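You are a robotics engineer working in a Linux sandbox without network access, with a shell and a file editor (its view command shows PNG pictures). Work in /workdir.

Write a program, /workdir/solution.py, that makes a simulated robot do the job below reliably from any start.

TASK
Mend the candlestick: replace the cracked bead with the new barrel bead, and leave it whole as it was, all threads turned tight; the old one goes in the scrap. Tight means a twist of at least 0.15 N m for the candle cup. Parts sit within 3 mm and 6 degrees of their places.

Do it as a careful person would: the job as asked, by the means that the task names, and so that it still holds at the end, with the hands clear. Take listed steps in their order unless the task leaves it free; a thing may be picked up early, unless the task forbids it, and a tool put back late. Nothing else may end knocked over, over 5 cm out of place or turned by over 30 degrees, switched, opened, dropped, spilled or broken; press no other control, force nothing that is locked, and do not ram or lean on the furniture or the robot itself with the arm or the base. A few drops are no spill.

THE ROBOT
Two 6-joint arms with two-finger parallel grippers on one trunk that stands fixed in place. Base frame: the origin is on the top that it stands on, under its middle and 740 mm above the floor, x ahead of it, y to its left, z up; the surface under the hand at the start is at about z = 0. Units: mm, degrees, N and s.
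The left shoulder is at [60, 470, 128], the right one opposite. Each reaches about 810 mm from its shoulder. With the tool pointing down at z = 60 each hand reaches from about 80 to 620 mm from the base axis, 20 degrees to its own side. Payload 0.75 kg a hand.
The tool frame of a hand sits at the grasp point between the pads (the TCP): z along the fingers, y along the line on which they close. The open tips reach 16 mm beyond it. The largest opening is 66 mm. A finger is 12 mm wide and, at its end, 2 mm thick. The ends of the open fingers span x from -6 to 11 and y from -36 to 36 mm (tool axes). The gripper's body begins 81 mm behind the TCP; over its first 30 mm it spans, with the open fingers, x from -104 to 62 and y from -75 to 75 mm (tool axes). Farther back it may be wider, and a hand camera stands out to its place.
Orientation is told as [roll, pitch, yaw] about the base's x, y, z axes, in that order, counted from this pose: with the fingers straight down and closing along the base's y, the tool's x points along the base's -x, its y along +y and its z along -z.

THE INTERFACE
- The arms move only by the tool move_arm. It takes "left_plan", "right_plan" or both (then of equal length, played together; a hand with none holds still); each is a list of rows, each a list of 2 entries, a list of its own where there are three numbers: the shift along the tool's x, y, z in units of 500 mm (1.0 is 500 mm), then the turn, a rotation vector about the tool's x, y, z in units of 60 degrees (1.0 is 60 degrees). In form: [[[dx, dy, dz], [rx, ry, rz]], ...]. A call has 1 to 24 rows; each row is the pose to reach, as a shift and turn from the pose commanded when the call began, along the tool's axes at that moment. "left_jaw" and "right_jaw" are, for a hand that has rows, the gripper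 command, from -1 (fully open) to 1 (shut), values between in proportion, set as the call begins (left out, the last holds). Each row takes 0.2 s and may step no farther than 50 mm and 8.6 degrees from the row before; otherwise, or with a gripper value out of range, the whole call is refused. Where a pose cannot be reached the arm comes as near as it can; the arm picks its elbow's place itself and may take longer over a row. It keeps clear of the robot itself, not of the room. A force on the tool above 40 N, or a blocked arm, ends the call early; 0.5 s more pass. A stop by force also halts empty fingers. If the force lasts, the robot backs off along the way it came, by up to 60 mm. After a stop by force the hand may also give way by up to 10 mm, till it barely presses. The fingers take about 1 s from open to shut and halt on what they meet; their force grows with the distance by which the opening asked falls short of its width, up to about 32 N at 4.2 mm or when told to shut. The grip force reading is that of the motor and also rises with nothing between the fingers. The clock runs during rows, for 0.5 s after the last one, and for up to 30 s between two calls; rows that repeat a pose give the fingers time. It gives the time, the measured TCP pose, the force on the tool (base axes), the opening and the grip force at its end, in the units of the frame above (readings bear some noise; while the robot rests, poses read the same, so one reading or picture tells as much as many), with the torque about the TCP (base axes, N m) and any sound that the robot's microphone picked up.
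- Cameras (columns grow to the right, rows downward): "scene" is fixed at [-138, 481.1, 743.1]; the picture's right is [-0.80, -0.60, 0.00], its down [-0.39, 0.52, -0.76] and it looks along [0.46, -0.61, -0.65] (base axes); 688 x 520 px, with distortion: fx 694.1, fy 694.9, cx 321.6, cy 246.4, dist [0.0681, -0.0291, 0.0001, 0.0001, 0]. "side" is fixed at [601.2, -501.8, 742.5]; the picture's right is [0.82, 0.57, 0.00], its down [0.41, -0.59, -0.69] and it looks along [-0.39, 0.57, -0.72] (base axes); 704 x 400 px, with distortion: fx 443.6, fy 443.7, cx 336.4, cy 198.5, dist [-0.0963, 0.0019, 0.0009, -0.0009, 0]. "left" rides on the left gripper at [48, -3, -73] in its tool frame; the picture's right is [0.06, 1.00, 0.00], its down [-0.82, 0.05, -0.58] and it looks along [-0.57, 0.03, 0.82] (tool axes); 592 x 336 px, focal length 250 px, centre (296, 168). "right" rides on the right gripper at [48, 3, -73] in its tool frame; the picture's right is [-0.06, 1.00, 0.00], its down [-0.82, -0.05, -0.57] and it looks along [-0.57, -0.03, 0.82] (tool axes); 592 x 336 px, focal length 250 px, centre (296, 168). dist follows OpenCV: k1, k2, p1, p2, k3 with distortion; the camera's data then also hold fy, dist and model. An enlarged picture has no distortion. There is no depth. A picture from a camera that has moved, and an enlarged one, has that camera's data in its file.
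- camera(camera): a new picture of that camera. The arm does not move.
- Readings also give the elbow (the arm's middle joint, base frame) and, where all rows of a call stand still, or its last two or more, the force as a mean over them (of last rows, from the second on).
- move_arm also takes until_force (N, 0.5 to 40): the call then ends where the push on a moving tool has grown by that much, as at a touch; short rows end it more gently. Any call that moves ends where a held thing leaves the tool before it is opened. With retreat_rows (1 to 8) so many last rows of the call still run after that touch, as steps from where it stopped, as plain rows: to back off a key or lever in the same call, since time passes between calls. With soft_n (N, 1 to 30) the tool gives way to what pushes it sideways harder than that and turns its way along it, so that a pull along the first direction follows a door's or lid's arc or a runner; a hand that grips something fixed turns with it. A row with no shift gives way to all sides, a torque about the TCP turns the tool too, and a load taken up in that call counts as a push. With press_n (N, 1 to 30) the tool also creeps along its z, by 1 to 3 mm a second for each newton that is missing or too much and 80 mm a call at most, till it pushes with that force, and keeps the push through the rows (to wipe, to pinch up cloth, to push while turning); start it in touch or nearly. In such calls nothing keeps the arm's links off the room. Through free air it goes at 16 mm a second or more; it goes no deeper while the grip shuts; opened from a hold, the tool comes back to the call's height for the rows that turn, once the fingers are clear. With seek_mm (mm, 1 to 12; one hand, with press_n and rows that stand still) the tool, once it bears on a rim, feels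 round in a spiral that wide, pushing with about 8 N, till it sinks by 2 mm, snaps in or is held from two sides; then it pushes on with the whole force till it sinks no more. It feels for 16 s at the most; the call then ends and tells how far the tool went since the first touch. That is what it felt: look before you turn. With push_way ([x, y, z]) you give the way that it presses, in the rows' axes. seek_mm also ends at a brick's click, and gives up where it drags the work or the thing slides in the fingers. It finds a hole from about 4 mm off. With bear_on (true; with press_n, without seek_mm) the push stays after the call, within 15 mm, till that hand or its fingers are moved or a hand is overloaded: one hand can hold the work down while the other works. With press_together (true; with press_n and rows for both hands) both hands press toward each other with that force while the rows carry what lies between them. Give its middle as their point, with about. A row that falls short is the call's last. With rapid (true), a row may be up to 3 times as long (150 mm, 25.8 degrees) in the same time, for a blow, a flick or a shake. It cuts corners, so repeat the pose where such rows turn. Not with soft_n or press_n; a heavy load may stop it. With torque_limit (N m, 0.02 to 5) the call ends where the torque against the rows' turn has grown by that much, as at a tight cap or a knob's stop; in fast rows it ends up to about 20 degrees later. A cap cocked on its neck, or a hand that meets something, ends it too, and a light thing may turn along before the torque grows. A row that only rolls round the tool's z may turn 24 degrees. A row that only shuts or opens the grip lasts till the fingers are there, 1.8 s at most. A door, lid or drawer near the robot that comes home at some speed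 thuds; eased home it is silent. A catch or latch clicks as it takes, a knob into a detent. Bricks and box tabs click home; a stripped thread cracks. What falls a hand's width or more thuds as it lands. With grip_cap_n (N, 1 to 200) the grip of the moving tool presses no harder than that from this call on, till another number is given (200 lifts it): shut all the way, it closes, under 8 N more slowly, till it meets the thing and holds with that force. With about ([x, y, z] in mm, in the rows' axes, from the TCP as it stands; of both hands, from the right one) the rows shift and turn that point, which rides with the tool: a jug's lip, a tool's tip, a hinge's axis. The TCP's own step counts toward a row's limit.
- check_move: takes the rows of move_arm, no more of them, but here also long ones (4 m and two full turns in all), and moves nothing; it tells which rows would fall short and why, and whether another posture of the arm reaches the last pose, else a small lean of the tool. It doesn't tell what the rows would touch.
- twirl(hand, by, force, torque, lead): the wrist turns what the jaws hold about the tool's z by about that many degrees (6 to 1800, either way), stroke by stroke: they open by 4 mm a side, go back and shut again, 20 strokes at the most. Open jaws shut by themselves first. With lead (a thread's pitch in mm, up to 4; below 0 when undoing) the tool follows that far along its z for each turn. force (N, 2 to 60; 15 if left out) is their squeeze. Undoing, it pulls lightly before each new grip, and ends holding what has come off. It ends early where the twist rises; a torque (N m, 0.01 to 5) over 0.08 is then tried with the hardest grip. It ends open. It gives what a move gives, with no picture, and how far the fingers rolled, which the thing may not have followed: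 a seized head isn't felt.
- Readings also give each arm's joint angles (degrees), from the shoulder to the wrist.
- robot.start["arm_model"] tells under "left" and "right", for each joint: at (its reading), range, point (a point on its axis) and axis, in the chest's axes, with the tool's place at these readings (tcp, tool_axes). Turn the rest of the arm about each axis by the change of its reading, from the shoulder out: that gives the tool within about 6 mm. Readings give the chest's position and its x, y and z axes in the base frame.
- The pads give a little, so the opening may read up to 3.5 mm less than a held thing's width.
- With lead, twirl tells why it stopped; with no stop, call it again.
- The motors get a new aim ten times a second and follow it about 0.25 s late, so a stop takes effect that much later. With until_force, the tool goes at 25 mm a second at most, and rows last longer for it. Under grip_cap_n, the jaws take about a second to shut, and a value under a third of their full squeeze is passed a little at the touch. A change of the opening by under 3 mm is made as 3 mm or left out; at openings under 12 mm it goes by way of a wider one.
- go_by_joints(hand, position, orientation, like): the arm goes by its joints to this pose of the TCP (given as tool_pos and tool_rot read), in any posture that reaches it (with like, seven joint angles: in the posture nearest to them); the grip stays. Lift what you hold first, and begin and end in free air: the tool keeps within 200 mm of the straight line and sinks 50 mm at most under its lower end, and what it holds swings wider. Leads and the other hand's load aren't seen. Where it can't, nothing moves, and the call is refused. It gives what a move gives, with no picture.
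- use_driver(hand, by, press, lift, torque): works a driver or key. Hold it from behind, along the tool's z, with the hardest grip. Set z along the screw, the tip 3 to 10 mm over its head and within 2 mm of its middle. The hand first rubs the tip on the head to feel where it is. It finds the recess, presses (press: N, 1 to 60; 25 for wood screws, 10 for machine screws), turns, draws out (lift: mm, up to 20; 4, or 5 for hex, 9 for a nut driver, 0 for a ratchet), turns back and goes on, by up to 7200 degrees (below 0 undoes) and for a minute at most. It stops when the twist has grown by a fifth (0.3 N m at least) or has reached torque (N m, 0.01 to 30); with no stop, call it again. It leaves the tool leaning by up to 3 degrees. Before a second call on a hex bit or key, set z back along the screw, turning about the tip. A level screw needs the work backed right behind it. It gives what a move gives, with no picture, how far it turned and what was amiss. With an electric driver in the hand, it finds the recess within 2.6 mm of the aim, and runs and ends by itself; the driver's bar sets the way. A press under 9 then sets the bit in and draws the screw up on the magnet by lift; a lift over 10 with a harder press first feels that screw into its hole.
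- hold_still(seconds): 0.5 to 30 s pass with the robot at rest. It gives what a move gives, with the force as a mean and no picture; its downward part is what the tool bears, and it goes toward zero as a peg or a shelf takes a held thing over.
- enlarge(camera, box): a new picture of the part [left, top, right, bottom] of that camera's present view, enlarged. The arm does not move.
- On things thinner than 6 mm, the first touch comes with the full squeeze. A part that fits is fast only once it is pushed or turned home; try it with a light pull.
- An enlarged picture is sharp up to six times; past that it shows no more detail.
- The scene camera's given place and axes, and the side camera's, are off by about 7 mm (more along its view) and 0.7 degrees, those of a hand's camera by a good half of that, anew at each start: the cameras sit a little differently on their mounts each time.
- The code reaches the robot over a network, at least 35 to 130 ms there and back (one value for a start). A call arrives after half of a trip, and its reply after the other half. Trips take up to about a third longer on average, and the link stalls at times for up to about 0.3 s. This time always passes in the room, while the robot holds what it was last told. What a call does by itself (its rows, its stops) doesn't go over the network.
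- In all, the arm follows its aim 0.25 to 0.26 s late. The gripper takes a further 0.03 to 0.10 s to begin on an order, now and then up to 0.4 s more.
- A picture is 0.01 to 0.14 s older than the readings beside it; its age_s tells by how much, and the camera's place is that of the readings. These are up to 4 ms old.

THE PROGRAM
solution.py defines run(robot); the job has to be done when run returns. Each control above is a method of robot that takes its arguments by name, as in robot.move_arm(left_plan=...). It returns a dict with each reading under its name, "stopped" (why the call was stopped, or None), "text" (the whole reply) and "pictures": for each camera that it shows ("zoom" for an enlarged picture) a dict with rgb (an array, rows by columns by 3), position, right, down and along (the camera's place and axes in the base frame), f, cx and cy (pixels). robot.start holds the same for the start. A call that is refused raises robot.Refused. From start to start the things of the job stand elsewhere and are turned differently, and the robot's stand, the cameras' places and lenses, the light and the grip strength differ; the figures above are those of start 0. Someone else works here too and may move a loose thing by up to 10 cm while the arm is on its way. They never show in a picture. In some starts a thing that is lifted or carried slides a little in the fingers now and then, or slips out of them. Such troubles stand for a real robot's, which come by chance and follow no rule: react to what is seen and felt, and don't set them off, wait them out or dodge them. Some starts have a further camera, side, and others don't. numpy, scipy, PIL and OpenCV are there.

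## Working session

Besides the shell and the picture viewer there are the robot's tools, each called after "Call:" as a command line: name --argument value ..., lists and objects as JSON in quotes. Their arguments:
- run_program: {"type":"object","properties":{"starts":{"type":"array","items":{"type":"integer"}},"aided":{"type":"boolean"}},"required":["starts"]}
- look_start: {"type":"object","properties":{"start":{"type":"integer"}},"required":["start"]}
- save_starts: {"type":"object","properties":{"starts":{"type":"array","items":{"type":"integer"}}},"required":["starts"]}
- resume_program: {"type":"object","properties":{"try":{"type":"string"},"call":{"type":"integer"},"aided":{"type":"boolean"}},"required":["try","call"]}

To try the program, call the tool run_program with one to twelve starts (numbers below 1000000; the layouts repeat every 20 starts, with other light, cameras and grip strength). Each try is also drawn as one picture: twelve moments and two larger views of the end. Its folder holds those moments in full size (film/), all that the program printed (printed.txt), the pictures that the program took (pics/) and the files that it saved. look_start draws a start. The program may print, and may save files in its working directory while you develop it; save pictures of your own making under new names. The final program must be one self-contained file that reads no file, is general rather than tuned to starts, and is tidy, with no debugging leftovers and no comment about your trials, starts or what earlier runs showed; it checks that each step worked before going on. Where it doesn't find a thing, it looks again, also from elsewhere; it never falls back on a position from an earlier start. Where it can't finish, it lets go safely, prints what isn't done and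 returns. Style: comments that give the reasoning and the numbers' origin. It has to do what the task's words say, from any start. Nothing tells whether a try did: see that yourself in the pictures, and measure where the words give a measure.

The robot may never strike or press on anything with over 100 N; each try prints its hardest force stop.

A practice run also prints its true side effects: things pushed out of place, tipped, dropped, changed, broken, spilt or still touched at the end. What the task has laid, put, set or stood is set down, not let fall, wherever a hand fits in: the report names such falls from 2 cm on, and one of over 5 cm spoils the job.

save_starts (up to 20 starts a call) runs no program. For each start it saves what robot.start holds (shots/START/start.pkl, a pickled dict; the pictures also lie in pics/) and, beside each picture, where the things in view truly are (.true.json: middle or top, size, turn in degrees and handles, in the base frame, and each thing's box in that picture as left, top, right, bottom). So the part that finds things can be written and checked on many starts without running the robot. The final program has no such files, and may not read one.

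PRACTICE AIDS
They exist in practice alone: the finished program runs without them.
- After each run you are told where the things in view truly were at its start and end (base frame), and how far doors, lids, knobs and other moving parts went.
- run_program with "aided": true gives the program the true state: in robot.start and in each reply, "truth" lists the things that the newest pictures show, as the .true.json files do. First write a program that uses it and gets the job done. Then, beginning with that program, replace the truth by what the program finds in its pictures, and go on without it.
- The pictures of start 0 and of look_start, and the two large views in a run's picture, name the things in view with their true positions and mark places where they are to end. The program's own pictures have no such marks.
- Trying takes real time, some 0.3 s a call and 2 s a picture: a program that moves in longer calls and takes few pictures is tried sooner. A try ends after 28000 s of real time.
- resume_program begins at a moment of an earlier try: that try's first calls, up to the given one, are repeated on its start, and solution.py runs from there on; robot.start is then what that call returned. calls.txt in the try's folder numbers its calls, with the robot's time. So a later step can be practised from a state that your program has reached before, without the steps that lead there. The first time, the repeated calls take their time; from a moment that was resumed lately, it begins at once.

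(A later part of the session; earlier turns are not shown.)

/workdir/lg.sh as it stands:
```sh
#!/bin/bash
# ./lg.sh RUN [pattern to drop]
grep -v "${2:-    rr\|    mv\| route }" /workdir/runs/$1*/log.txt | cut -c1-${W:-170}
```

Call:
run_program --starts '[41,43,47,48,52,54,55,57]' --aided true

```text
start 41: the program ran to its end; ended at 911 s after 555 calls; force stops 0; side effects: none; picture: runs/034_start41/film.png
truly, at the start (base frame, mm): green ball bead middle [355.0, 10.0, 46.0], turned -90.0 degrees; brass spacer middle [355.0, 10.0, 68.0], turned -90.0 degrees; barrel bead middle [321.0, 133.0, 15.0], turned 75.0 degrees; brass spacer middle [355.0, 10.0, 110.0], turned -90.0 degrees; orange ball bead middle [355.0, 10.0, 129.0], turned -90.0 degrees; purple cone bead middle [355.0, 10.0, 153.0], turned -90.0 degrees; drip pan middle [355.0, 10.0, 170.0], turned -90.0 degrees; candle cup middle [355.0, 10.0, 188.0], turned -90.0 degrees; cracked bead middle [355.0, 10.0, 89.0], turned -90.0 degrees; scrap top [415.0, 210.0, 4.0], turned -90.0 degrees; candlestick foot middle [355.0, 10.0, 88.0], turned -90.0 degrees; scrap tray middle [415.0, 210.0, 11.0], turned -90.0 degrees; bead board middle [350.0, -205.0, 3.0], turned -90.0 degrees; leaflet middle [612.0, 22.0, 133.0], turned -90.0 degrees
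truly, at the end (base frame, mm): green ball bead middle [357.0, 11.0, 46.0], turned -88.0 degrees; brass spacer middle [357.0, 11.0, 68.0], turned -88.0 degrees; barrel bead middle [358.0, 11.0, 89.0], turned 87.0 degrees; brass spacer middle [357.0, 11.0, 110.0], turned -89.0 degrees; orange ball bead middle [357.0, 11.0, 129.0], turned -89.0 degrees; purple cone bead middle [358.0, 11.0, 153.0], turned -90.0 degrees; drip pan middle [357.0, 11.0, 170.0], turned -89.0 degrees; candle cup middle [357.0, 11.0, 188.0], turned 173.0 degrees; cracked bead middle [412.0, 209.0, 19.0], turned 2.0 degrees; scrap top [415.0, 210.0, 4.0], turned -90.0 degrees; bead board middle [349.0, -203.0, 3.0], turned -90.0 degrees; scrap tray middle [415.0, 210.0, 11.0], turned -90.0 degrees; oval stone middle [243.0, 552.0, 14.0], turned -112.0 degrees; square stone middle [303.0, 552.0, 13.0], turned -101.0 degrees; square stone middle [243.0, 610.0, 13.0], turned -73.0 degrees; stone board middle [273.0, 610.0, 3.0], turned -90.0 degrees
The candlestick is mended.
done 911.2 58

start 43: the program ran to its end; ended at 683 s after 444 calls; force stops 0; side effects: none; picture: runs/034_start43/film.png
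truly, at the start (base frame, mm): green ball bead middle [355.0, -90.0, 46.0], turned -90.0 degrees; brass spacer middle [355.0, -90.0, 68.0], turned -90.0 degrees; barrel bead middle [288.0, -3.0, 15.0], turned 89.0 degrees; brass spacer middle [355.0, -90.0, 110.0], turned -90.0 degrees; orange ball bead middle [355.0, -90.0, 129.0], turned -90.0 degrees; purple cone bead middle [355.0, -90.0, 153.0], turned -90.0 degrees; drip pan middle [355.0, -90.0, 170.0], turned -90.0 degrees; candle cup middle [355.0, -90.0, 188.0], turned -90.0 degrees; cracked bead middle [355.0, -90.0, 89.0], turned -90.0 degrees; scrap top [393.0, 49.0, 4.0], turned -90.0 degrees; candlestick foot middle [355.0, -90.0, 88.0], turned -90.0 degrees; scrap tray middle [393.0, 49.0, 11.0], turned -90.0 degrees; bead board middle [350.0, -305.0, 3.0], turned -90.0 degrees; leaflet middle [606.0, -60.0, 133.0], turned -88.0 degrees
truly, at the end (base frame, mm): green ball bead middle [355.0, -90.0, 46.0], turned -90.0 degrees; brass spacer middle [355.0, -90.0, 68.0], turned -90.0 degrees; barrel bead middle [355.0, -90.0, 89.0], turned 76.0 degrees; brass spacer middle [356.0, -90.0, 110.0], turned -92.0 degrees; orange ball bead middle [356.0, -90.0, 129.0], turned -98.0 degrees; purple cone bead middle [356.0, -90.0, 153.0], turned -92.0 degrees; drip pan middle [356.0, -90.0, 170.0], turned -91.0 degrees; candle cup middle [355.0, -90.0, 188.0], turned -133.0 degrees; cracked bead middle [391.0, 52.0, 19.0], turned -144.0 degrees; scrap top [393.0, 49.0, 4.0], turned -90.0 degrees; oval stone middle [243.0, 452.0, 14.0], turned -112.0 degrees; bead board middle [352.0, -304.0, 3.0], turned -90.0 degrees; square stone middle [303.0, 452.0, 13.0], turned -101.0 degrees; square stone middle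 [243.0, 510.0, 13.0], turned -73.0 degrees; stone board middle [273.0, 510.0, 3.0], turned -90.0 degrees; round stone middle [303.0, 510.0, 14.0], turned -90.0 degrees
Setback in "put on the orange bead": the orange bead is not where it was
The candlestick is mended.
done 683.3 40

start 47: the program ran to its end; ended at 625 s after 415 calls; force stops 0; side effects: none; picture: runs/034_start47/film.png
truly, at the start (base frame, mm): green ball bead middle [355.0, -140.0, 46.0], turned -90.0 degrees; brass spacer middle [355.0, -140.0, 68.0], turned -90.0 degrees; barrel bead middle [204.0, 17.0, 15.0], turned -54.0 degrees; brass spacer middle [355.0, -140.0, 110.0], turned -90.0 degrees; orange ball bead middle [355.0, -140.0, 129.0], turned -90.0 degrees; purple cone bead middle [355.0, -140.0, 153.0], turned -90.0 degrees; drip pan middle [355.0, -140.0, 170.0], turned -90.0 degrees; candle cup middle [355.0, -140.0, 188.0], turned -90.0 degrees; cracked bead middle [355.0, -140.0, 89.0], turned -90.0 degrees; scrap top [415.0, 60.0, 4.0], turned -90.0 degrees; candlestick foot middle [355.0, -140.0, 88.0], turned -90.0 degrees; round stone middle [303.0, 460.0, 14.0], turned -90.0 degrees; square stone middle [243.0, 460.0, 13.0], turned -73.0 degrees; square stone middle [303.0, 402.0, 13.0], turned -101.0 degrees; stone board middle [273.0, 460.0, 3.0], turned -90.0 degrees; oval stone middle [243.0, 402.0, 14.0], turned -112.0 degrees
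truly, at the end (base frame, mm): green ball bead middle [355.0, -140.0, 46.0], turned -90.0 degrees; brass spacer middle [355.0, -140.0, 68.0], turned -90.0 degrees; barrel bead middle [355.0, -140.0, 89.0], turned -80.0 degrees; brass spacer middle [355.0, -139.0, 110.0], turned -96.0 degrees; orange ball bead middle [356.0, -139.0, 129.0], turned -91.0 degrees; purple cone bead middle [356.0, -140.0, 153.0], turned -91.0 degrees; drip pan middle [355.0, -140.0, 170.0], turned -95.0 degrees; candle cup middle [355.0, -140.0, 188.0], turned -110.0 degrees; cracked bead middle [417.0, 59.0, 19.0], turned -132.0 degrees; scrap top [415.0, 60.0, 4.0], turned -90.0 degrees; oval stone middle [243.0, 402.0, 14.0], turned -112.0 degrees; square stone middle [303.0, 402.0, 13.0], turned -101.0 degrees; square stone middle [243.0, 460.0, 13.0], turned -73.0 degrees; bead board middle [351.0, -354.0, 3.0], turned -90.0 degrees; stone board middle [273.0, 460.0, 3.0], turned -90.0 degrees; round stone middle [303.0, 460.0, 14.0], turned -90.0 degrees
The candlestick is mended.
done 624.5 34

start 48: the program ran to its end; ended at 591 s after 414 calls; force stops 0; side effects: none; picture: runs/034_start48/film.png
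truly, at the start (base frame, mm): green ball bead middle [355.0, -90.0, 46.0], turned -90.0 degrees; brass spacer middle [355.0, -90.0, 68.0], turned -90.0 degrees; barrel bead middle [413.0, 24.0, 15.0], turned -178.0 degrees; brass spacer middle [355.0, -90.0, 110.0], turned -90.0 degrees; orange ball bead middle [355.0, -90.0, 129.0], turned -90.0 degrees; purple cone bead middle [355.0, -90.0, 153.0], turned -90.0 degrees; drip pan middle [355.0, -90.0, 170.0], turned -90.0 degrees; candle cup middle [355.0, -90.0, 188.0], turned -90.0 degrees; cracked bead middle [355.0, -90.0, 89.0], turned -90.0 degrees; scrap top [244.0, 80.0, 4.0], turned 93.0 degrees; scrap tray middle [244.0, 80.0, 11.0], turned 93.0 degrees; candlestick foot middle [355.0, -90.0, 88.0], turned -90.0 degrees; bead board middle [350.0, -305.0, 3.0], turned -90.0 degrees; leaflet middle [590.0, -26.0, 133.0], turned -88.0 degrees
truly, at the end (base frame, mm): green ball bead middle [355.0, -90.0, 46.0], turned -90.0 degrees; brass spacer middle [355.0, -90.0, 68.0], turned -90.0 degrees; barrel bead middle [355.0, -90.0, 89.0], turned -140.0 degrees; brass spacer middle [355.0, -89.0, 110.0], turned -91.0 degrees; orange ball bead middle [356.0, -90.0, 129.0], turned -92.0 degrees; purple cone bead middle [355.0, -90.0, 153.0], turned -91.0 degrees; drip pan middle [356.0, -90.0, 170.0], turned -92.0 degrees; candle cup middle [355.0, -90.0, 188.0], turned -122.0 degrees; cracked bead middle [242.0, 84.0, 19.0], turned -131.0 degrees; scrap top [244.0, 80.0, 4.0], turned 93.0 degrees; oval stone middle [243.0, 452.0, 14.0], turned -112.0 degrees; bead board middle [350.0, -305.0, 3.0], turned -90.0 degrees; square stone middle [303.0, 452.0, 13.0], turned -101.0 degrees; square stone middle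 [243.0, 510.0, 13.0], turned -73.0 degrees; stone board middle [273.0, 510.0, 3.0], turned -90.0 degrees; round stone middle [303.0, 510.0, 14.0], turned -90.0 degrees
The candlestick is mended.
done 591.4 34

start 52: the program ran to its end; ended at 610 s after 432 calls; force stops 0; side effects: none; picture: runs/034_start52/film.png
truly, at the start (base frame, mm): green ball bead middle [355.0, -90.0, 46.0], turned -90.0 degrees; brass spacer middle [355.0, -90.0, 68.0], turned -90.0 degrees; barrel bead middle [321.0, 113.0, 15.0], turned -103.0 degrees; brass spacer middle [355.0, -90.0, 110.0], turned -90.0 degrees; orange ball bead middle [355.0, -90.0, 129.0], turned -90.0 degrees; purple cone bead middle [355.0, -90.0, 153.0], turned -90.0 degrees; drip pan middle [355.0, -90.0, 170.0], turned -90.0 degrees; candle cup middle [355.0, -90.0, 188.0], turned -90.0 degrees; cracked bead middle [355.0, -90.0, 89.0], turned -90.0 degrees; scrap top [415.0, 110.0, 4.0], turned -90.0 degrees; scrap tray middle [415.0, 110.0, 11.0], turned -90.0 degrees; candlestick foot middle [355.0, -90.0, 88.0], turned -90.0 degrees; bead board middle [350.0, -305.0, 3.0], turned -90.0 degrees; leaflet middle [604.0, -127.0, 133.0], turned -87.0 degrees
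truly, at the end (base frame, mm): green ball bead middle [355.0, -90.0, 46.0], turned -90.0 degrees; brass spacer middle [355.0, -90.0, 68.0], turned -90.0 degrees; barrel bead middle [355.0, -90.0, 89.0], turned -99.0 degrees; brass spacer middle [356.0, -90.0, 110.0], turned -92.0 degrees; orange ball bead middle [356.0, -90.0, 129.0], turned -91.0 degrees; purple cone bead middle [355.0, -89.0, 153.0], turned -93.0 degrees; drip pan middle [356.0, -90.0, 170.0], turned -92.0 degrees; candle cup middle [355.0, -90.0, 188.0], turned -91.0 degrees; cracked bead middle [420.0, 112.0, 19.0], turned -125.0 degrees; scrap top [415.0, 110.0, 4.0], turned -90.0 degrees; oval stone middle [243.0, 452.0, 14.0], turned -112.0 degrees; bead board middle [349.0, -304.0, 3.0], turned -90.0 degrees; square stone middle [303.0, 452.0, 13.0], turned -101.0 degrees; square stone middle [243.0, 510.0, 13.0], turned -73.0 degrees; stone board middle [273.0, 510.0, 3.0], turned -90.0 degrees; round stone middle [303.0, 510.0, 14.0], turned -90.0 degrees
Setback in "put on the new bead": the new bead is not where it was
The candlestick is mended.
done 610.4 42

start 54: the program ran to its end; ended at 1131 s after 728 calls; force stops 0; side effects: none; picture: runs/034_start54/film.png
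truly, at the start (base frame, mm): green ball bead middle [355.0, 10.0, 46.0], turned -90.0 degrees; brass spacer middle [355.0, 10.0, 68.0], turned -90.0 degrees; barrel bead middle [221.0, 190.0, 15.0], turned 93.0 degrees; brass spacer middle [355.0, 10.0, 110.0], turned -90.0 degrees; orange ball bead middle [355.0, 10.0, 129.0], turned -90.0 degrees; purple cone bead middle [355.0, 10.0, 153.0], turned -90.0 degrees; drip pan middle [355.0, 10.0, 170.0], turned -90.0 degrees; candle cup middle [355.0, 10.0, 188.0], turned -90.0 degrees; cracked bead middle [355.0, 10.0, 89.0], turned -90.0 degrees; scrap top [386.0, 175.0, 4.0], turned 178.0 degrees; scrap tray middle [386.0, 175.0, 11.0], turned 178.0 degrees; candlestick foot middle [355.0, 10.0, 88.0], turned -90.0 degrees; leaflet middle [592.0, 15.0, 133.0], turned -90.0 degrees; bead board middle [350.0, -205.0, 3.0], turned -90.0 degrees
truly, at the end (base frame, mm): green ball bead middle [358.0, 13.0, 46.0], turned -89.0 degrees; brass spacer middle [358.0, 13.0, 68.0], turned -89.0 degrees; barrel bead middle [359.0, 14.0, 89.0], turned 71.0 degrees; brass spacer middle [359.0, 14.0, 110.0], turned -90.0 degrees; orange ball bead middle [359.0, 14.0, 129.0], turned -90.0 degrees; purple cone bead middle [359.0, 14.0, 153.0], turned -92.0 degrees; drip pan middle [358.0, 14.0, 170.0], turned -93.0 degrees; candle cup middle [358.0, 13.0, 188.0], turned 166.0 degrees; cracked bead middle [385.0, 171.0, 19.0], turned -80.0 degrees; scrap top [386.0, 175.0, 4.0], turned 178.0 degrees; bead board middle [353.0, -207.0, 3.0], turned -90.0 degrees; scrap tray middle [386.0, 175.0, 11.0], turned 178.0 degrees; oval stone middle [243.0, 552.0, 14.0], turned -112.0 degrees; square stone middle [303.0, 552.0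, 13.0], turned -101.0 degrees; square stone middle [243.0, 610.0, 13.0], turned -73.0 degrees; stone board middle [273.0, 610.0, 3.0], turned -90.0 degrees
Setback in "screw the candle cup tight": the cup does not get tight
The candlestick is mended.
done 1131.0 69

start 55: the program ran to its end; ended at 696 s after 463 calls; force stops 0; side effects: none; picture: runs/034_start55/film.png
truly, at the start (base frame, mm): green ball bead middle [355.0, -140.0, 46.0], turned -90.0 degrees; brass spacer middle [355.0, -140.0, 68.0], turned -90.0 degrees; barrel bead middle [219.0, 74.0, 15.0], turned 5.0 degrees; brass spacer middle [355.0, -140.0, 110.0], turned -90.0 degrees; orange ball bead middle [355.0, -140.0, 129.0], turned -90.0 degrees; drip pan middle [355.0, -140.0, 170.0], turned -90.0 degrees; candle cup middle [355.0, -140.0, 188.0], turned -90.0 degrees; cracked bead middle [355.0, -140.0, 89.0], turned -90.0 degrees; scrap top [325.0, 106.0, 4.0], turned 8.0 degrees; candlestick foot middle [355.0, -140.0, 88.0], turned -90.0 degrees; round stone middle [303.0, 460.0, 14.0], turned -90.0 degrees; square stone middle [243.0, 460.0, 13.0], turned -73.0 degrees; square stone middle [303.0, 402.0, 13.0], turned -101.0 degrees; stone board middle [273.0, 460.0, 3.0], turned -90.0 degrees; oval stone middle [243.0, 402.0, 14.0], turned -112.0 degrees; jewel box lid middle [425.0, 460.0, 23.0], turned -90.0 degrees
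truly, at the end (base frame, mm): green ball bead middle [356.0, -142.0, 46.0], turned -93.0 degrees; brass spacer middle [356.0, -142.0, 68.0], turned -93.0 degrees; barrel bead middle [356.0, -141.0, 89.0], turned -27.0 degrees; brass spacer middle [357.0, -141.0, 110.0], turned -98.0 degrees; orange ball bead middle [357.0, -141.0, 129.0], turned -93.0 degrees; purple cone bead middle [357.0, -142.0, 153.0], turned -93.0 degrees; drip pan middle [357.0, -141.0, 170.0], turned -93.0 degrees; candle cup middle [356.0, -142.0, 188.0], turned -146.0 degrees; cracked bead middle [326.0, 106.0, 19.0], turned -53.0 degrees; scrap top [325.0, 106.0, 4.0], turned 8.0 degrees; oval stone middle [243.0, 402.0, 14.0], turned -112.0 degrees; square stone middle [303.0, 402.0, 13.0], turned -101.0 degrees; square stone middle [243.0, 460.0, 13.0], turned -73.0 degrees; bead board middle [356.0, -348.0, 3.0], turned -88.0 degrees; stone board middle [273.0, 460.0, 3.0], turned -90.0 degrees; round stone middle [303.0, 460.0, 14.0], turned -90.0 degrees
The candlestick is mended.
done 695.6 72

start 57: the program ran to its end; ended at 711 s after 453 calls; force stops 0; side effects: none; picture: runs/034_start57/film.png
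truly, at the start (base frame, mm): green ball bead middle [355.0, -140.0, 46.0], turned -90.0 degrees; brass spacer middle [355.0, -140.0, 68.0], turned -90.0 degrees; barrel bead middle [236.0, -115.0, 15.0], turned -19.0 degrees; brass spacer middle [355.0, -140.0, 110.0], turned -90.0 degrees; orange ball bead middle [355.0, -140.0, 129.0], turned -90.0 degrees; purple cone bead middle [355.0, -140.0, 153.0], turned -90.0 degrees; drip pan middle [355.0, -140.0, 170.0], turned -90.0 degrees; candle cup middle [355.0, -140.0, 188.0], turned -90.0 degrees; cracked bead middle [355.0, -140.0, 89.0], turned -90.0 degrees; scrap top [270.0, 26.0, 4.0], turned -89.0 degrees; round stone middle [303.0, 460.0, 14.0], turned -90.0 degrees; square stone middle [243.0, 460.0, 13.0], turned -73.0 degrees; square stone middle [303.0, 402.0, 13.0], turned -101.0 degrees; stone board middle [273.0, 460.0, 3.0], turned -90.0 degrees; oval stone middle [243.0, 402.0, 14.0], turned -112.0 degrees; jewel box lid middle [425.0, 460.0, 23.0], turned -90.0 degrees
truly, at the end (base frame, mm): green ball bead middle [355.0, -140.0, 46.0], turned -90.0 degrees; brass spacer middle [355.0, -140.0, 68.0], turned -90.0 degrees; barrel bead middle [356.0, -140.0, 89.0], turned -34.0 degrees; brass spacer middle [356.0, -139.0, 110.0], turned -90.0 degrees; orange ball bead middle [356.0, -140.0, 130.0], turned -90.0 degrees; purple cone bead middle [356.0, -139.0, 153.0], turned -96.0 degrees; drip pan middle [416.0, -315.0, 13.0], turned -98.0 degrees; candle cup middle [409.0, -276.0, 27.0], turned -37.0 degrees; cracked bead middle [271.0, 28.0, 19.0], turned -131.0 degrees; scrap top [270.0, 26.0, 4.0], turned -88.0 degrees; oval stone middle [243.0, 402.0, 14.0], turned -112.0 degrees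; square stone middle [303.0, 402.0, 13.0], turned -101.0 degrees; square stone middle [243.0, 460.0, 13.0], turned -73.0 degrees; bead board middle [347.0, -351.0, 3.0], turned -90.0 degrees; stone board middle [273.0, 460.0, 3.0], turned -90.0 degrees; round stone middle [303.0, 460.0, 14.0], turned -90.0 degrees
Setback in "put on the drip pan": the right arm was stopped: stopped in row 7 (right hand): the held thing left the tool; the commanded pose is now the measured one
Giving up: the drip pan was not found.
Not done: the stick is not whole; the candle cup is not tight; the work is not checked.
done 710.6 84
```

```bash
cd /workdir; W=190 ./lg.sh 034_start57 "    rr\|  fit \[\]" | sed -n '/===== put on the drip pan/,$p' | head -n 70
```

```text
[278 459] ===== put on the drip pan
[278 459] plan drip pan right 15 None
[278 459] route right 2 2.40 [23, 25]
[279 464]     mv r [ 410.2 -374.3   66.8] lean 15.2 F [0.7, -0.2, 3.6] Tz 0.02 w 65.70 lag [-0.1  0.2  0.3  0.1 -0.3 -0.2] 
[280 464]   fit [82] r ok 141/156 s52 p pan [ 418.4 -368.4    6.0] 0.0 e[-4 -4  0] t0
[281 466]     mv r [ 414.8 -368.0   34.1] lean 14.6 F [0.2, -1.2, 2.5] Tz 0.06 w 65.70 lag [-0.3  0.4  0.0 -0.1  0.4 -0.1] 
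[282 468]     mv r [ 415.4 -368.2   34.7] lean 14.8 F [5.0, 0.6, -2.3] Tz 0.01 w 65.70 lag [ 0.2  1.4  0.0 -0.1  0.3 -0.1] 
[283 469]     mv r [ 418.1 -369.2   25.3] lean 14.8 F [-0.3, 1.9, 2.3] Tz -0.03 w 65.70 lag [-0.1  0.5  0.0  0.2  0.2 -0.3] 
[283 469] reached drip pan [-0.1 -0.7 -1.0]
[284 471]     mv r [ 417.9 -369.2   25.1] lean 14.8 F [-1.8, 1.1, 3.3] Tz 0.08 w 54.90 lag [-0.1  0.5  0.1  0.2  0.2 -0.4] 
[285 473]     mv r [ 418.3 -370.7   55.4] lean 14.8 F [0.2, 0.6, -2.9] Tz 0.00 w 54.90 lag [-0.1  1.6  1.2 -0.2 -0.4  0.3] 
[286 473]   fit [83] r ok 152/164 s2 p pan [ 418.4 -370.4   35.5] 0.5 e[-4 -3  0] t0
[286 473] held drip pan [ 1.0 -0.0  2.1] 15.19
[286 473] route right 1 0.20 [29, 19]
[287 476]     mv r [ 399.1 -305.2  211.5] lean 15.0 F [-1.9, -0.7, -1.1] Tz 0.04 w 0.00 lag [-25.9  -9.8  14.5   6.7  -1.2 -26.3] ['stopped in row 7 (right hand): the held thing left the too
[288 477]     mv r [ 398.2 -305.4  211.3] lean 14.9 F [-1.8, -0.7, -2.0] Tz 0.01 w 0.00 lag [-0.2  0.8  0.8  0.1  0.1 -0.3] 
[288 477] SETBACK the right arm was stopped: stopped in row 7 (right hand): the held thing left the tool; the commanded pose is now the measured one
[288 477] ===== take stock
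[289 478]     mv l [254.3  42.4 207.0] lean 36.0 F [-0.3, -0.7, 0.1] Tz 0.01 w 66.00 lag [-0.1  0.8  0.1 -0.0  0.6 -0.1] 
[290 479]     mv r [ 397.9 -305.5  211.6] lean 14.8 F [-2.9, -0.3, -2.0] Tz -0.02 w 51.60 lag [-0.2  0.8  0.7  0.0  0.3 -0.2] 
[290 479] route left 0 100.30 [115, 180]
[291 482]     mv l [188.5 296.7 282.6] lean 4.6 F [-0.1, -1.7, 1.3] Tz -0.11 w 66.00 lag [ 0.2  0.6 -0.4  0.3  0.5 -0.5] 
[291 482] route right 0 48.70 [89, 163]
[292 485]     mv r [ 198.2 -302.8  280.1] lean 7.9 F [2.4, 2.2, 3.4] Tz 0.06 w 51.60 lag [-0.3  0.8  0.1  0.2 -0.2 -0.1] 
[296 485]   fit [84, 85, 86, 87] sslr ok 688/889 s33 stick [ 353.0 -143.2   -0.0] 0.0
[300 485] route right 0 105.20 [162, 128]
[301 490]     mv r [ 282.5 -366.8  203.8] lean 0.1 F [1.2, 1.2, 3.1] Tz -0.05 w 51.60 lag [-0.1  0.3  0.2 -0.0 -0.1 -0.1] 
[301 490] route left 0 60.60 [181, 80]
[302 493]     mv l [260.6  -5.6 164.9] lean 30.0 F [-2.0, 6.5, -0.6] Tz 0.11 w 66.00 lag [-0.3  0.2  1.2 -0.2  0.4  0.5] 
[306 493] route right 0 46.70 [128, 66]
[307 496]     mv r [ 274.6 -233.5  167.7] lean 25.2 F [3.1, 2.0, 1.9] Tz 0.04 w 51.60 lag [-0.4  0.9 -0.0 -0.1  0.4 -0.0] 
[307 496] route left 0 62.40 [80, 102]
[308 500]     mv l [380.8  64.3 203.1] lean 0.3 F [-8.2, 9.2, -4.3] Tz 0.09 w 66.00 lag [-0.0  0.5  0.7  0.2  0.2 -0.1] 
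[312 500] route right 0 43.10 [67, 173]
[313 505]     mv r [ 271.2 -655.8  203.0] lean 0.3 F [-3.8, 2.9, -3.4] Tz -0.03 w 51.60 lag [-0.2  0.2  1.2  0.1 -0.1 -0.2] 
[315 505] route right 0 97.80 [172, 117]
[316 507]     mv r [ 130.4 -630.6  203.8] lean 0.1 F [2.2, -2.5, 1.8] Tz 0.08 w 51.60 lag [-0.1  0.6  0.2  0.1 -0.3 -0.5] 
[318 507]   fit [88, 89] sr BAD 37/252 s45 p pan [ 171.9 -780.3    0.2] 19.5 e[-242 -464   -6] t0
[318 507] lies drip pan False [ 173.0 -765.3   22.2] 50.00 -30.00
[318 507] route right 0 104.30 [117, 156]
[319 514]     mv r [ 333.1 -844.2  204.3] lean 0.1 F [-4.9, 6.4, -3.3] Tz -0.03 w 51.60 lag [-0.2  0.5  1.1 -0.1 -0.2  0.4] 
[321 514] route left 0 60.50 [101, 131]
[322 519]     mv l [266.1 442.5 205.4] lean 0.5 F [3.2, -0.1, 2.6] Tz -0.08 w 66.00 lag [ 0.2  0.5 -0.3 -0.2  0.5 -0.2] 
[325 519]   fit [90, 91] sl BAD 39/148 s74 p pan [415.5 495.4   2.5] 24.3 e[ -1 808  -4] t0
[325 519] lies drip pan False [407.4 436.7  22.2] 50.00 -30.00
[325 519] route left 0 120.80 [133, 161]
[326 525]     mv l [309.1 487.9 204.3] lean 0.1 F [-4.2, -0.2, -2.2] Tz 0.06 w 66.00 lag [ 0.3 -0.1  0.7 -0.2  0.5  0.1] 
[328 525]   fit [92, 93] sl BAD 40/126 s7 p pan [439.3 500.9  -0.9] 14.9 e[ 25 817  -7] t0
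[328 525] lies drip pan False [450.0 512.1  22.2] 50.00 -30.00
[328 525] route left 0 129.70 [162, 149]
[329 531]     mv l [324.3 467.7 204.2] lean 0.1 F [-4.9, -0.1, -2.4] Tz -0.04 w 66.00 lag [ 0.1  0.2  0.5 -0.3  0.6  0.1] 
[332 531]   fit [94, 95] sl BAD 58/120 s20 p pan [440.5 497.7   3.2] 27.6 e[ 27 815  -4] t0
[332 531] lies drip pan False [465.5 481.6  22.2] 50.00 -30.00
[332 531] route left 0 120.30 [149, 213]
[333 539]     mv l [200.4 128.9 299.1] lean 0.2 F [-1.9, 5.2, -3.6] Tz -0.12 w 66.00 lag [-0.1  0.5  0.4 -0.1  0.2 -0.4] 
[333 539] route right 1 77.40 [152, 97]
[334 544]     mv r [ 254.8 -223.8  310.5] lean 0.1 F [-2.3, -3.6, -4.5] Tz 0.05 w 51.60 lag [ 0.3  0.1  1.0 -0.1  0.2  0.0] 
[335 546]     mv r [ 197.8 -130.1  299.2] lean 0.1 F [-2.6, -6.5, -4.4] Tz 0.08 w 51.60 lag [-0.0  0.2  1.4  0.0 -0.1 -0.3] 
[339 546] route right 0 67.10 [98, 131]
[340 550]     mv r [ 281.6 -371.1  205.5] lean 0.1 F [3.3, 2.5, 2.3] Tz -0.05 w 51.60 lag [ 0.4  1.0 -0.2 -0.1  0.4  0.3] 
[340 550] route left 0 60.60 [214, 80]
[341 553]     mv l [263.7 -14.8 162.5] lean 29.9 F [1.1, -1.5, 2.8] Tz 0.14 w 66.00 lag [-0.2  0.5  0.0 -0.3  0.2  0.4] 
[345 553] route right 0 98.30 [130, 118]
[346 558]     mv r [ 161.3 -635.7  203.9] lean 0.2 F [2.8, -2.9, 2.2] Tz 0.04 w 51.60 lag [ 0.2  0.9  0.0 -0.1 -0.2 -0.2] 
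[349 558]   fit [96, 97] sr BAD 43/229 s77 p pan [ 197.4 -794.0   -8.9] 16.2 e[-219 -477  -15] t0
[349 558] lies drip pan False [ 222.7 -762.5   22.2] 50.00 -30.00
[349 558] route right 0 109.80 [118, 173]
[350 563]     mv r [ 143.3 -784.4  205.0] lean 0.2 F [-0.4, 5.8, -1.8] Tz -0.09 w 51.60 lag [ 0.2 -0.1  1.2 -0.1  0.1  0.0] 
[353 563] route left 0 58.80 [76, 162]
[354 568]     mv l [295.1 424.8 206.0] lean 0.2 F [4.9, -1.1, 1.9] Tz -0.00 w 66.00 lag [ 0.4  0.6 -0.4 -0.1  0.6 -0.1] 
```

```bash
cd /workdir && W=150 ./lg.sh 034_start54 "    rr\|    mv\| route \|  fit" | sed -n '/===== screw the candle/,$p' | grep -v stroke | awk '{printf "%s | ", $0; if (NR%2==0) print ""}' | cut -c1-200 | head -n 70
```

```text
[472 807] ===== screw the candle cup tight | [472 807] lean 40 60 | 
[476 813] reached candle cup [-1.0  0.3  0.2] | [523 899] rise -0.10 0.35 | 
[523 899] lean 20 30 | [527 905] reached candle cup [ 0.9 -0.1  0.7] | 
[532 910] twist -18.00 -0.00 -0.05 0.32 [-0.3 -0.6 -0.5] | [533 911] twist -6.00 0.11 0.00 0.28 [-0.7 -0.6 -0.5] | 
[534 912] twist 6.00 0.12 -0.03 0.25 [-0.6 -0.0 -0.5] | [535 913] twist 18.00 0.01 -0.00 0.21 [-0.5  0.6 -0.5] | 
[536 915] twist 30.00 0.10 -0.03 0.18 [-0.9  0.3 -0.8] | [543 922] twist -18.00 0.10 -0.01 0.15 [-0.4 -0.3 -0.4] | 
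[544 924] twist -6.00 0.04 -0.03 0.11 [-0.7 -0.3 -0.5] | [545 925] twist 6.00 0.10 -0.03 0.08 [-0.9 -0.1 -0.6] | 
[546 926] twist 18.00 0.14 -0.00 0.04 [-1.1  0.2 -0.6] | [547 927] twist 30.00 0.09 -0.01 0.01 [-1.1  0.4 -0.6] | 
[554 935] twist -18.00 -0.01 -0.03 0.00 [-0.3 -0.2 -0.7] | [555 936] twist -6.00 0.07 -0.02 0.00 [-0.6 -0.4 -1.3] | 
[556 937] twist 6.00 0.11 -0.02 0.00 [-0.7 -0.2 -1.2] | [557 938] twist 18.00 0.11 -0.03 0.00 [-1.0  0.2 -0.9] | 
[558 940] twist 30.00 0.09 -0.03 0.00 [-0.9  0.6 -0.9] | [565 947] twist -18.00 -0.00 -0.03 0.00 [-0.3  0.3 -0.9] | 
[566 948] twist -6.00 0.07 -0.03 0.00 [-0.3  0.4 -1.0] | [567 950] twist 6.00 0.12 -0.02 0.00 [-0.4  0.5 -1.1] | 
[568 951] twist 18.00 0.12 -0.02 0.00 [-0.5  0.6 -1.0] | [569 952] twist 30.00 0.09 -0.02 0.00 [-0.4  0.7 -0.9] | 
[576 960] twist -18.00 0.01 -0.02 0.00 [-0.1  0.2 -1.1] | [577 961] twist -6.00 0.07 -0.02 0.00 [-0.3  0.3 -1.2] | 
[578 962] twist 6.00 0.15 -0.02 0.00 [-0.4  0.5 -1.2] | [579 963] twist 18.00 0.14 -0.01 0.00 [-0.4  0.6 -1.3] | 
[580 964] twist 30.00 0.22 0.02 0.00 [-0.4  0.8 -1.1] | [587 972] twist -18.00 0.05 0.03 0.00 [ 0.2  1.7 -0.4] | 
[588 973] twist -6.00 0.06 0.03 0.00 [ 0.3  1.6 -0.5] | [589 974] twist 6.00 0.11 0.01 0.00 [ 0.5  1.7 -0.5] | 
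[590 976] twist 18.00 0.05 -0.00 0.00 [ 0.7  1.6 -0.6] | [591 977] twist 30.00 0.19 -0.00 0.00 [ 0.8  1.4 -0.6] | 
[598 985] twist -18.00 0.03 -0.00 0.00 [-0.3 -0.0 -1.5] | [599 986] twist -6.00 0.05 -0.01 0.00 [-0.5 -0.0 -1.6] | 
[600 987] twist 6.00 0.09 -0.01 0.00 [-0.7  0.2 -1.6] | [601 988] twist 18.00 0.04 -0.02 0.00 [-0.6  0.5 -1.5] | 
[602 990] twist 30.00 0.12 -0.03 0.00 [-0.7  0.7 -1.6] | [609 997] twist -18.00 0.07 -0.02 0.00 [-0.3 -0.4  0.9] | 
[610 999] twist -6.00 0.06 -0.02 0.00 [-0.6 -0.4  0.7] | [611 1000] twist 6.00 0.04 -0.03 0.00 [-0.6  0.3  0.9] | 
[612 1001] twist 18.00 0.07 -0.02 0.00 [-1.0  0.1  0.6] | [613 1002] twist 30.00 0.20 -0.01 0.00 [-1.1  0.4  0.6] | 
[620 1010] twist -18.00 -0.00 -0.02 0.00 [-0.4 -0.4  0.1] | [621 1011] twist -6.00 0.04 -0.02 0.00 [-0.6 -0.2 -0.0] | 
[622 1012] twist 6.00 0.08 -0.01 0.00 [-0.7  0.0  0.0] | [623 1013] twist 18.00 0.10 -0.01 0.00 [-0.9  0.3 -0.4] | 
[624 1015] twist 30.00 0.18 -0.01 0.00 [-1.0  0.5 -0.4] | [631 1022] twist -18.00 0.02 -0.01 0.00 [-0.6 -0.7  0.1] | 
[632 1024] twist -6.00 0.02 -0.01 0.00 [-0.9 -0.5  0.1] | [633 1025] twist 6.00 0.11 -0.00 0.00 [-0.6  0.2  0.2] | 
[634 1026] twist 18.00 0.10 -0.00 0.00 [-1.1  0.1  0.1] | [635 1027] twist 30.00 0.07 -0.02 0.00 [-1.1  0.5 -0.1] | 
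[642 1035] twist -18.00 0.04 -0.01 0.00 [-0.1  1.1  0.3] | [643 1036] twist -6.00 0.06 -0.01 0.00 [0.1 1.1 0.1] | 
[644 1037] twist 6.00 0.07 -0.02 0.00 [0.2 1.1 0.1] | [645 1039] twist 18.00 0.07 -0.03 0.00 [0.3 1.1 0.1] | 
[646 1040] twist 30.00 0.07 -0.02 0.00 [0.3 1.0 0.0] | [651 1045] rise -0.52 0.00 | 
[651 1045] SETBACK the cup does not get tight | [651 1045] ===== take stock | 
[660 1055] ===== screw the candle cup tight | [660 1055] lean 40 60 | 
[667 1069] reached candle cup [-0.5 -0.4 -1.3] | [670 1071] rise -0.19 0.00 | 
[670 1071] lean 20 30 | [676 1080] reached candle cup [-0.1 -0.3  0.2] | 
[681 1085] twist -18.00 0.08 0.00 0.00 [-0.1  1.2  0.1] | [682 1086] twist -6.00 0.10 0.00 0.00 [ 0.1  1.1 -0.0] | 
[683 1087] twist 6.00 0.12 -0.00 0.00 [ 0.3  1.2 -0.1] | [684 1089] twist 18.00 0.15 0.00 0.00 [ 0.3  1.1 -0.1] | 
[685 1090] twist 30.00 0.22 0.01 0.00 [ 0.5  1.0 -0.1] | [692 1098] twist -18.00 0.04 0.01 0.00 [-0.5 -0.4 -0.6] | 
[693 1099] twist -6.00 0.13 0.01 0.00 [-0.6 -0.1 -0.7] | [694 1100] twist 6.00 0.14 0.01 0.00 [-0.6  0.9 -0.4] | 
[695 1101] twist 18.00 0.25 0.03 0.00 [-1.4  1.2 -0.6] | [696 1102] twist 30.00 0.21 0.02 0.00 [-1.4  1.5 -0.7] | 
[703 1110] twist -18.00 0.19 0.06 0.00 [-0.6 -0.6 -1.4] | [704 1111] twist -6.00 0.30 0.09 0.00 [-0.9 -0.5 -1.5] | 
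[705 1112] twist 6.00 0.40 0.14 0.00 [-1.6  0.4 -1.3] | [706 1114] twist 18.00 0.36 0.16 0.00 [-1.9  0.7 -1.4] | 
[707 1115] twist 30.00 0.35 0.19 0.00 [-1.8  0.9 -1.6] | [712 1120] rise -0.67 0.00 | 
[712 1120] ===== check the work | [717 1124] final candle cup 0.24 -0.10 | 
[717 1124] final drip pan 0.41 -0.42 | [717 1124] final purple bead 0.68 -0.62 | 
[717 1124] final orange bead 0.46 -0.12 | [717 1124] final spacer 0.53 -0.42 | 
[717 1124] final new bead 1.02 -0.32 | [726 1128] tray 174 4 | 
[726 1128] tray 77 94 | [726 1128] tray 170 3 | 
[726 1128] tray 0 0 | 
```

```bash
cd /workdir && ls runs/034_start54/pics | tail -n 8; ls runs/034_start54/pics | wc -l; W=200 ./lg.sh 034_start54 "    rr\| route " | sed -n '/^\[523/,/^\[560/p' | cut -c1-175; ls runs/034_start57/pics | sed -n '/^29[0-9]\|^30[0-9]\|^31[0-2]/p' | grep png | tr '\n' ' '
```

```text
780_zoom.json
780_zoom.png
781_zoom.json
781_zoom.png
782_zoom.json
782_zoom.png
783_zoom.json
783_zoom.png
438
[523 899]   fit [162] r ok 166/203 48/70 s2 stick [353.2  13.7  -0.0] 0.0 e[-6  3  0] t0; e cup [353.5  14.2 167.9] 0.1 e[-6  3 -2] t0
[523 899] rise -0.10 0.35
[523 899] lean 20 30
[524 902]     mv r [347.6   7.5 222.5] lean 19.6 F [-6.8, -9.9, -4.6] Tz -0.04 w 52.30 lag [-0.1  0.5  1.2  0.1  0.1  0.0] 
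[525 902]   fit [163] r ok 203/258 54/61 s19 stick [353.0  13.5  -0.0] 0.0 e[-6  2  0] t0; e cup [353.9  14.8 168.4] 0.2 e[-5  4 -2] t0
[526 903]     mv r [352.0  12.9 210.1] lean 19.9 F [0.5, 1.2, 3.5] Tz -0.10 w 52.30 lag [ 0.2  0.6 -0.1  0.1  0.5 -0.1] 
[527 905]     mv r [354.8  14.7 201.1] lean 20.2 F [0.9, 1.5, 2.9] Tz -0.01 w 52.30 lag [ 0.2  0.4  0.3  0.1  0.1 -0.6] 
[527 905] reached candle cup [ 0.9 -0.1  0.7]
[528 907]     mv r [353.6  12.6 201.7] lean 19.8 F [-8.0, -9.2, -4.0] Tz -0.04 w 52.30 lag [ 0.1  0.5  1.1 -0.3  0.2  0.4] 
[530 907]   fit [164, 165] lr ok 402/479 s31 stick [353.5  14.0  -0.0] 0.0 e[-5  3  0] t0
[530 907] stroke [353.5  14.0  -0.0] [-0.0 -0.7 -0.8] 0.16 0.35
[531 909]     mv r [353.5  13.7 201.3] lean 19.9 F [-4.3, -4.9, 0.0] Tz 0.01 w 27.90 lag [ 0.1  0.6  0.9 -0.2  0.2 -0.1] 
[532 910]     mv r [353.3  13.3 201.5] lean 21.0 F [4.7, 5.6, 7.7] Tz -0.00 w 27.90 lag [-0.4  1.2 -0.5  0.5  0.7 -0.8] 
[532 910] twist -18.00 -0.00 -0.05 0.32 [-0.3 -0.6 -0.5]
[533 911]     mv r [352.8  13.3 201.5] lean 21.2 F [3.8, 7.3, 8.2] Tz 0.11 w 27.90 lag [-0.3  0.9  0.0  0.4  0.3 -0.7] 
[533 911] twist -6.00 0.11 0.00 0.28 [-0.7 -0.6 -0.5]
[534 912]     mv r [352.9  13.9 201.5] lean 21.1 F [-7.7, -13.1, 3.7] Tz 0.12 w 27.90 lag [-0.2 -0.4  0.6  0.3  0.4 -0.8] 
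[534 912] twist 6.00 0.12 -0.03 0.25 [-0.6 -0.0 -0.5]
[535 913]     mv r [353.0  14.5 201.5] lean 21.0 F [-7.7, -12.7, 4.4] Tz 0.01 w 27.90 lag [-0.1 -0.1  0.1  0.1  0.7 -0.7] 
[535 913] twist 18.00 0.01 -0.00 0.21 [-0.5  0.6 -0.5]
[536 915]     mv r [352.7  14.3 201.2] lean 21.3 F [-6.8, -11.7, 4.8] Tz 0.10 w 27.90 lag [-0.0 -0.5  1.0 -0.1 -0.1 -0.5] 
[536 915] twist 30.00 0.10 -0.03 0.18 [-0.9  0.3 -0.8]
[537 915]     mv r [352.7  14.4 201.2] lean 21.2 F [1.7, 2.5, -0.2] Tz -0.07 w 27.90 lag [ 0.0  1.4  0.4  0.1  0.4 -0.0] 
[538 916]     mv r [353.1  14.2 201.4] lean 21.2 F [-0.8, -1.4, -1.8] Tz -0.02 w 48.00 lag [-0.0  1.4  0.3  0.1  0.5 -0.1] 
[539 919]     mv r [354.0  13.1 202.2] lean 20.0 F [-7.6, -10.2, -4.2] Tz -0.10 w 48.00 lag [ 0.0  0.4  1.2  0.0  0.1 -0.0] 
[541 919]   fit [166, 167] lr ok 386/468 s11 stick [353.6  14.2  -0.0] 0.0 e[-5  3  0] t0
[541 919] stroke [353.6  14.2  -0.0] [ 0.3 -0.7 -0.2] 0.14 0.18
[542 921]     mv r [353.8  14.2 202.2] lean 19.9 F [2.8, 3.1, 7.1] Tz -0.10 w 27.90 lag [ 0.1  0.8  0.5  0.1  0.6 -0.0] 
[543 922]     mv r [353.2  13.8 201.6] lean 21.1 F [3.6, 4.2, 7.7] Tz 0.10 w 27.90 lag [-0.3  1.1 -0.2  0.4  0.5 -0.5] 
[543 922] twist -18.00 0.10 -0.01 0.15 [-0.4 -0.3 -0.4]
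[544 924]     mv r [352.9  13.8 201.5] lean 21.4 F [4.7, 6.7, 7.2] Tz 0.04 w 27.90 lag [-0.3  0.8  0.4  0.4 -0.1 -0.6] 
[544 924] twist -6.00 0.04 -0.03 0.11 [-0.7 -0.3 -0.5]
[545 925]     mv r [352.7  14.1 201.4] lean 21.4 F [-6.9, -11.0, 3.9] Tz 0.10 w 27.90 lag [-0.2 -0.7  1.2  0.2 -0.2 -0.6] 
[545 925] twist 6.00 0.10 -0.03 0.08 [-0.9 -0.1 -0.6]
[546 926]     mv r [352.5  14.3 201.4] lean 21.3 F [-6.3, -12.0, 5.8] Tz 0.14 w 27.90 lag [-0.2 -0.7  1.2  0.2 -0.2 -0.8] 
[546 926] twist 18.00 0.14 -0.00 0.04 [-1.1  0.2 -0.6]
[547 927]     mv r [352.5  14.6 201.4] lean 21.2 F [-6.9, -11.5, 4.1] Tz 0.09 w 27.90 lag [-0.1 -0.6  1.0  0.2 -0.1 -0.8] 
[547 927] twist 30.00 0.09 -0.01 0.01 [-1.1  0.4 -0.6]
[548 928]     mv r [352.4  14.6 201.3] lean 21.2 F [0.2, 2.6, 2.6] Tz 0.05 w 27.90 lag [-0.0  1.3  0.6  0.1  0.3  0.1] 
[549 929]     mv r [353.0  15.7 201.4] lean 21.4 F [5.4, 8.1, 2.0] Tz 0.04 w 48.00 lag [-0.1  1.3  0.6  0.2 -0.0 -0.2] 
[550 932]     mv r [353.1  13.7 201.7] lean 19.9 F [-7.4, -9.7, -3.5] Tz -0.08 w 48.00 lag [ 0.2  0.3  1.5 -0.1 -0.0 -0.0] 
[552 932]   fit [168, 169] lr ok 386/465 s10 stick [353.6  14.3  -0.0] 0.0 e[-5  3  0] t0
[552 932] stroke [353.6  14.3  -0.0] [-0.6 -0.3 -0.8] 0.13 0.01
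[553 934]     mv r [353.7  14.4 201.5] lean 19.8 F [-4.3, -5.3, 0.7] Tz -0.00 w 27.90 lag [ 0.1  0.6  0.9 -0.2  0.3 -0.1] 
[554 935]     mv r [353.4  14.1 201.3] lean 21.3 F [5.8, 5.6, 6.8] Tz -0.01 w 27.90 lag [-0.3  0.9  0.1  0.3  0.2 -0.4] 
[554 935] twist -18.00 -0.01 -0.03 0.00 [-0.3 -0.2 -0.7]
[555 936]     mv r [353.1  13.9 200.7] lean 21.3 F [3.8, 6.8, 8.1] Tz 0.07 w 27.90 lag [-0.3  0.8  0.4  0.4  0.0 -0.7] 
[555 936] twist -6.00 0.07 -0.02 0.00 [-0.6 -0.4 -1.3]
[556 937]     mv r [353.0  14.1 200.8] lean 21.1 F [-6.1, -10.5, 5.5] Tz 0.11 w 27.90 lag [-0.2 -0.5  1.0  0.3  0.1 -0.7] 
[556 937] twist 6.00 0.11 -0.02 0.00 [-0.7 -0.2 -1.2]
[557 938]     mv r [352.6  14.5 201.1] lean 21.3 F [-6.1, -9.9, 5.0] Tz 0.11 w 27.90 lag [-0.0 -0.6  1.1 -0.1 -0.1 -0.4] 
[557 938] twist 18.00 0.11 -0.03 0.00 [-1.0  0.2 -0.9]
[558 940]     mv r [352.7  14.9 201.1] lean 20.9 F [-7.4, -12.3, 3.9] Tz 0.09 w 27.90 lag [-0.1 -0.2  0.4  0.1  0.5 -0.7] 
[558 940] twist 30.00 0.09 -0.03 0.00 [-0.9  0.6 -0.9]
[559 940]     mv r [352.7  14.9 201.0] lean 20.9 F [0.8, -0.5, -0.9] Tz 0.05 w 27.90 lag [-0.1  1.2  0.8  0.2  0.1 -0.1] 
[560 941]     mv r [353.3  14.6 201.2] lean 21.1 F [-1.2, -1.1, -1.4] Tz 0.03 w 48.00 lag [-0.0  1.1  0.9 -0.1  0.1 -0.1] 
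290_zoom.png 295_zoom.png 296_zoom.png 298_zoom.png 306_zoom.png 308_zoom.png 309_zoom.png 312_zoom.png 
```

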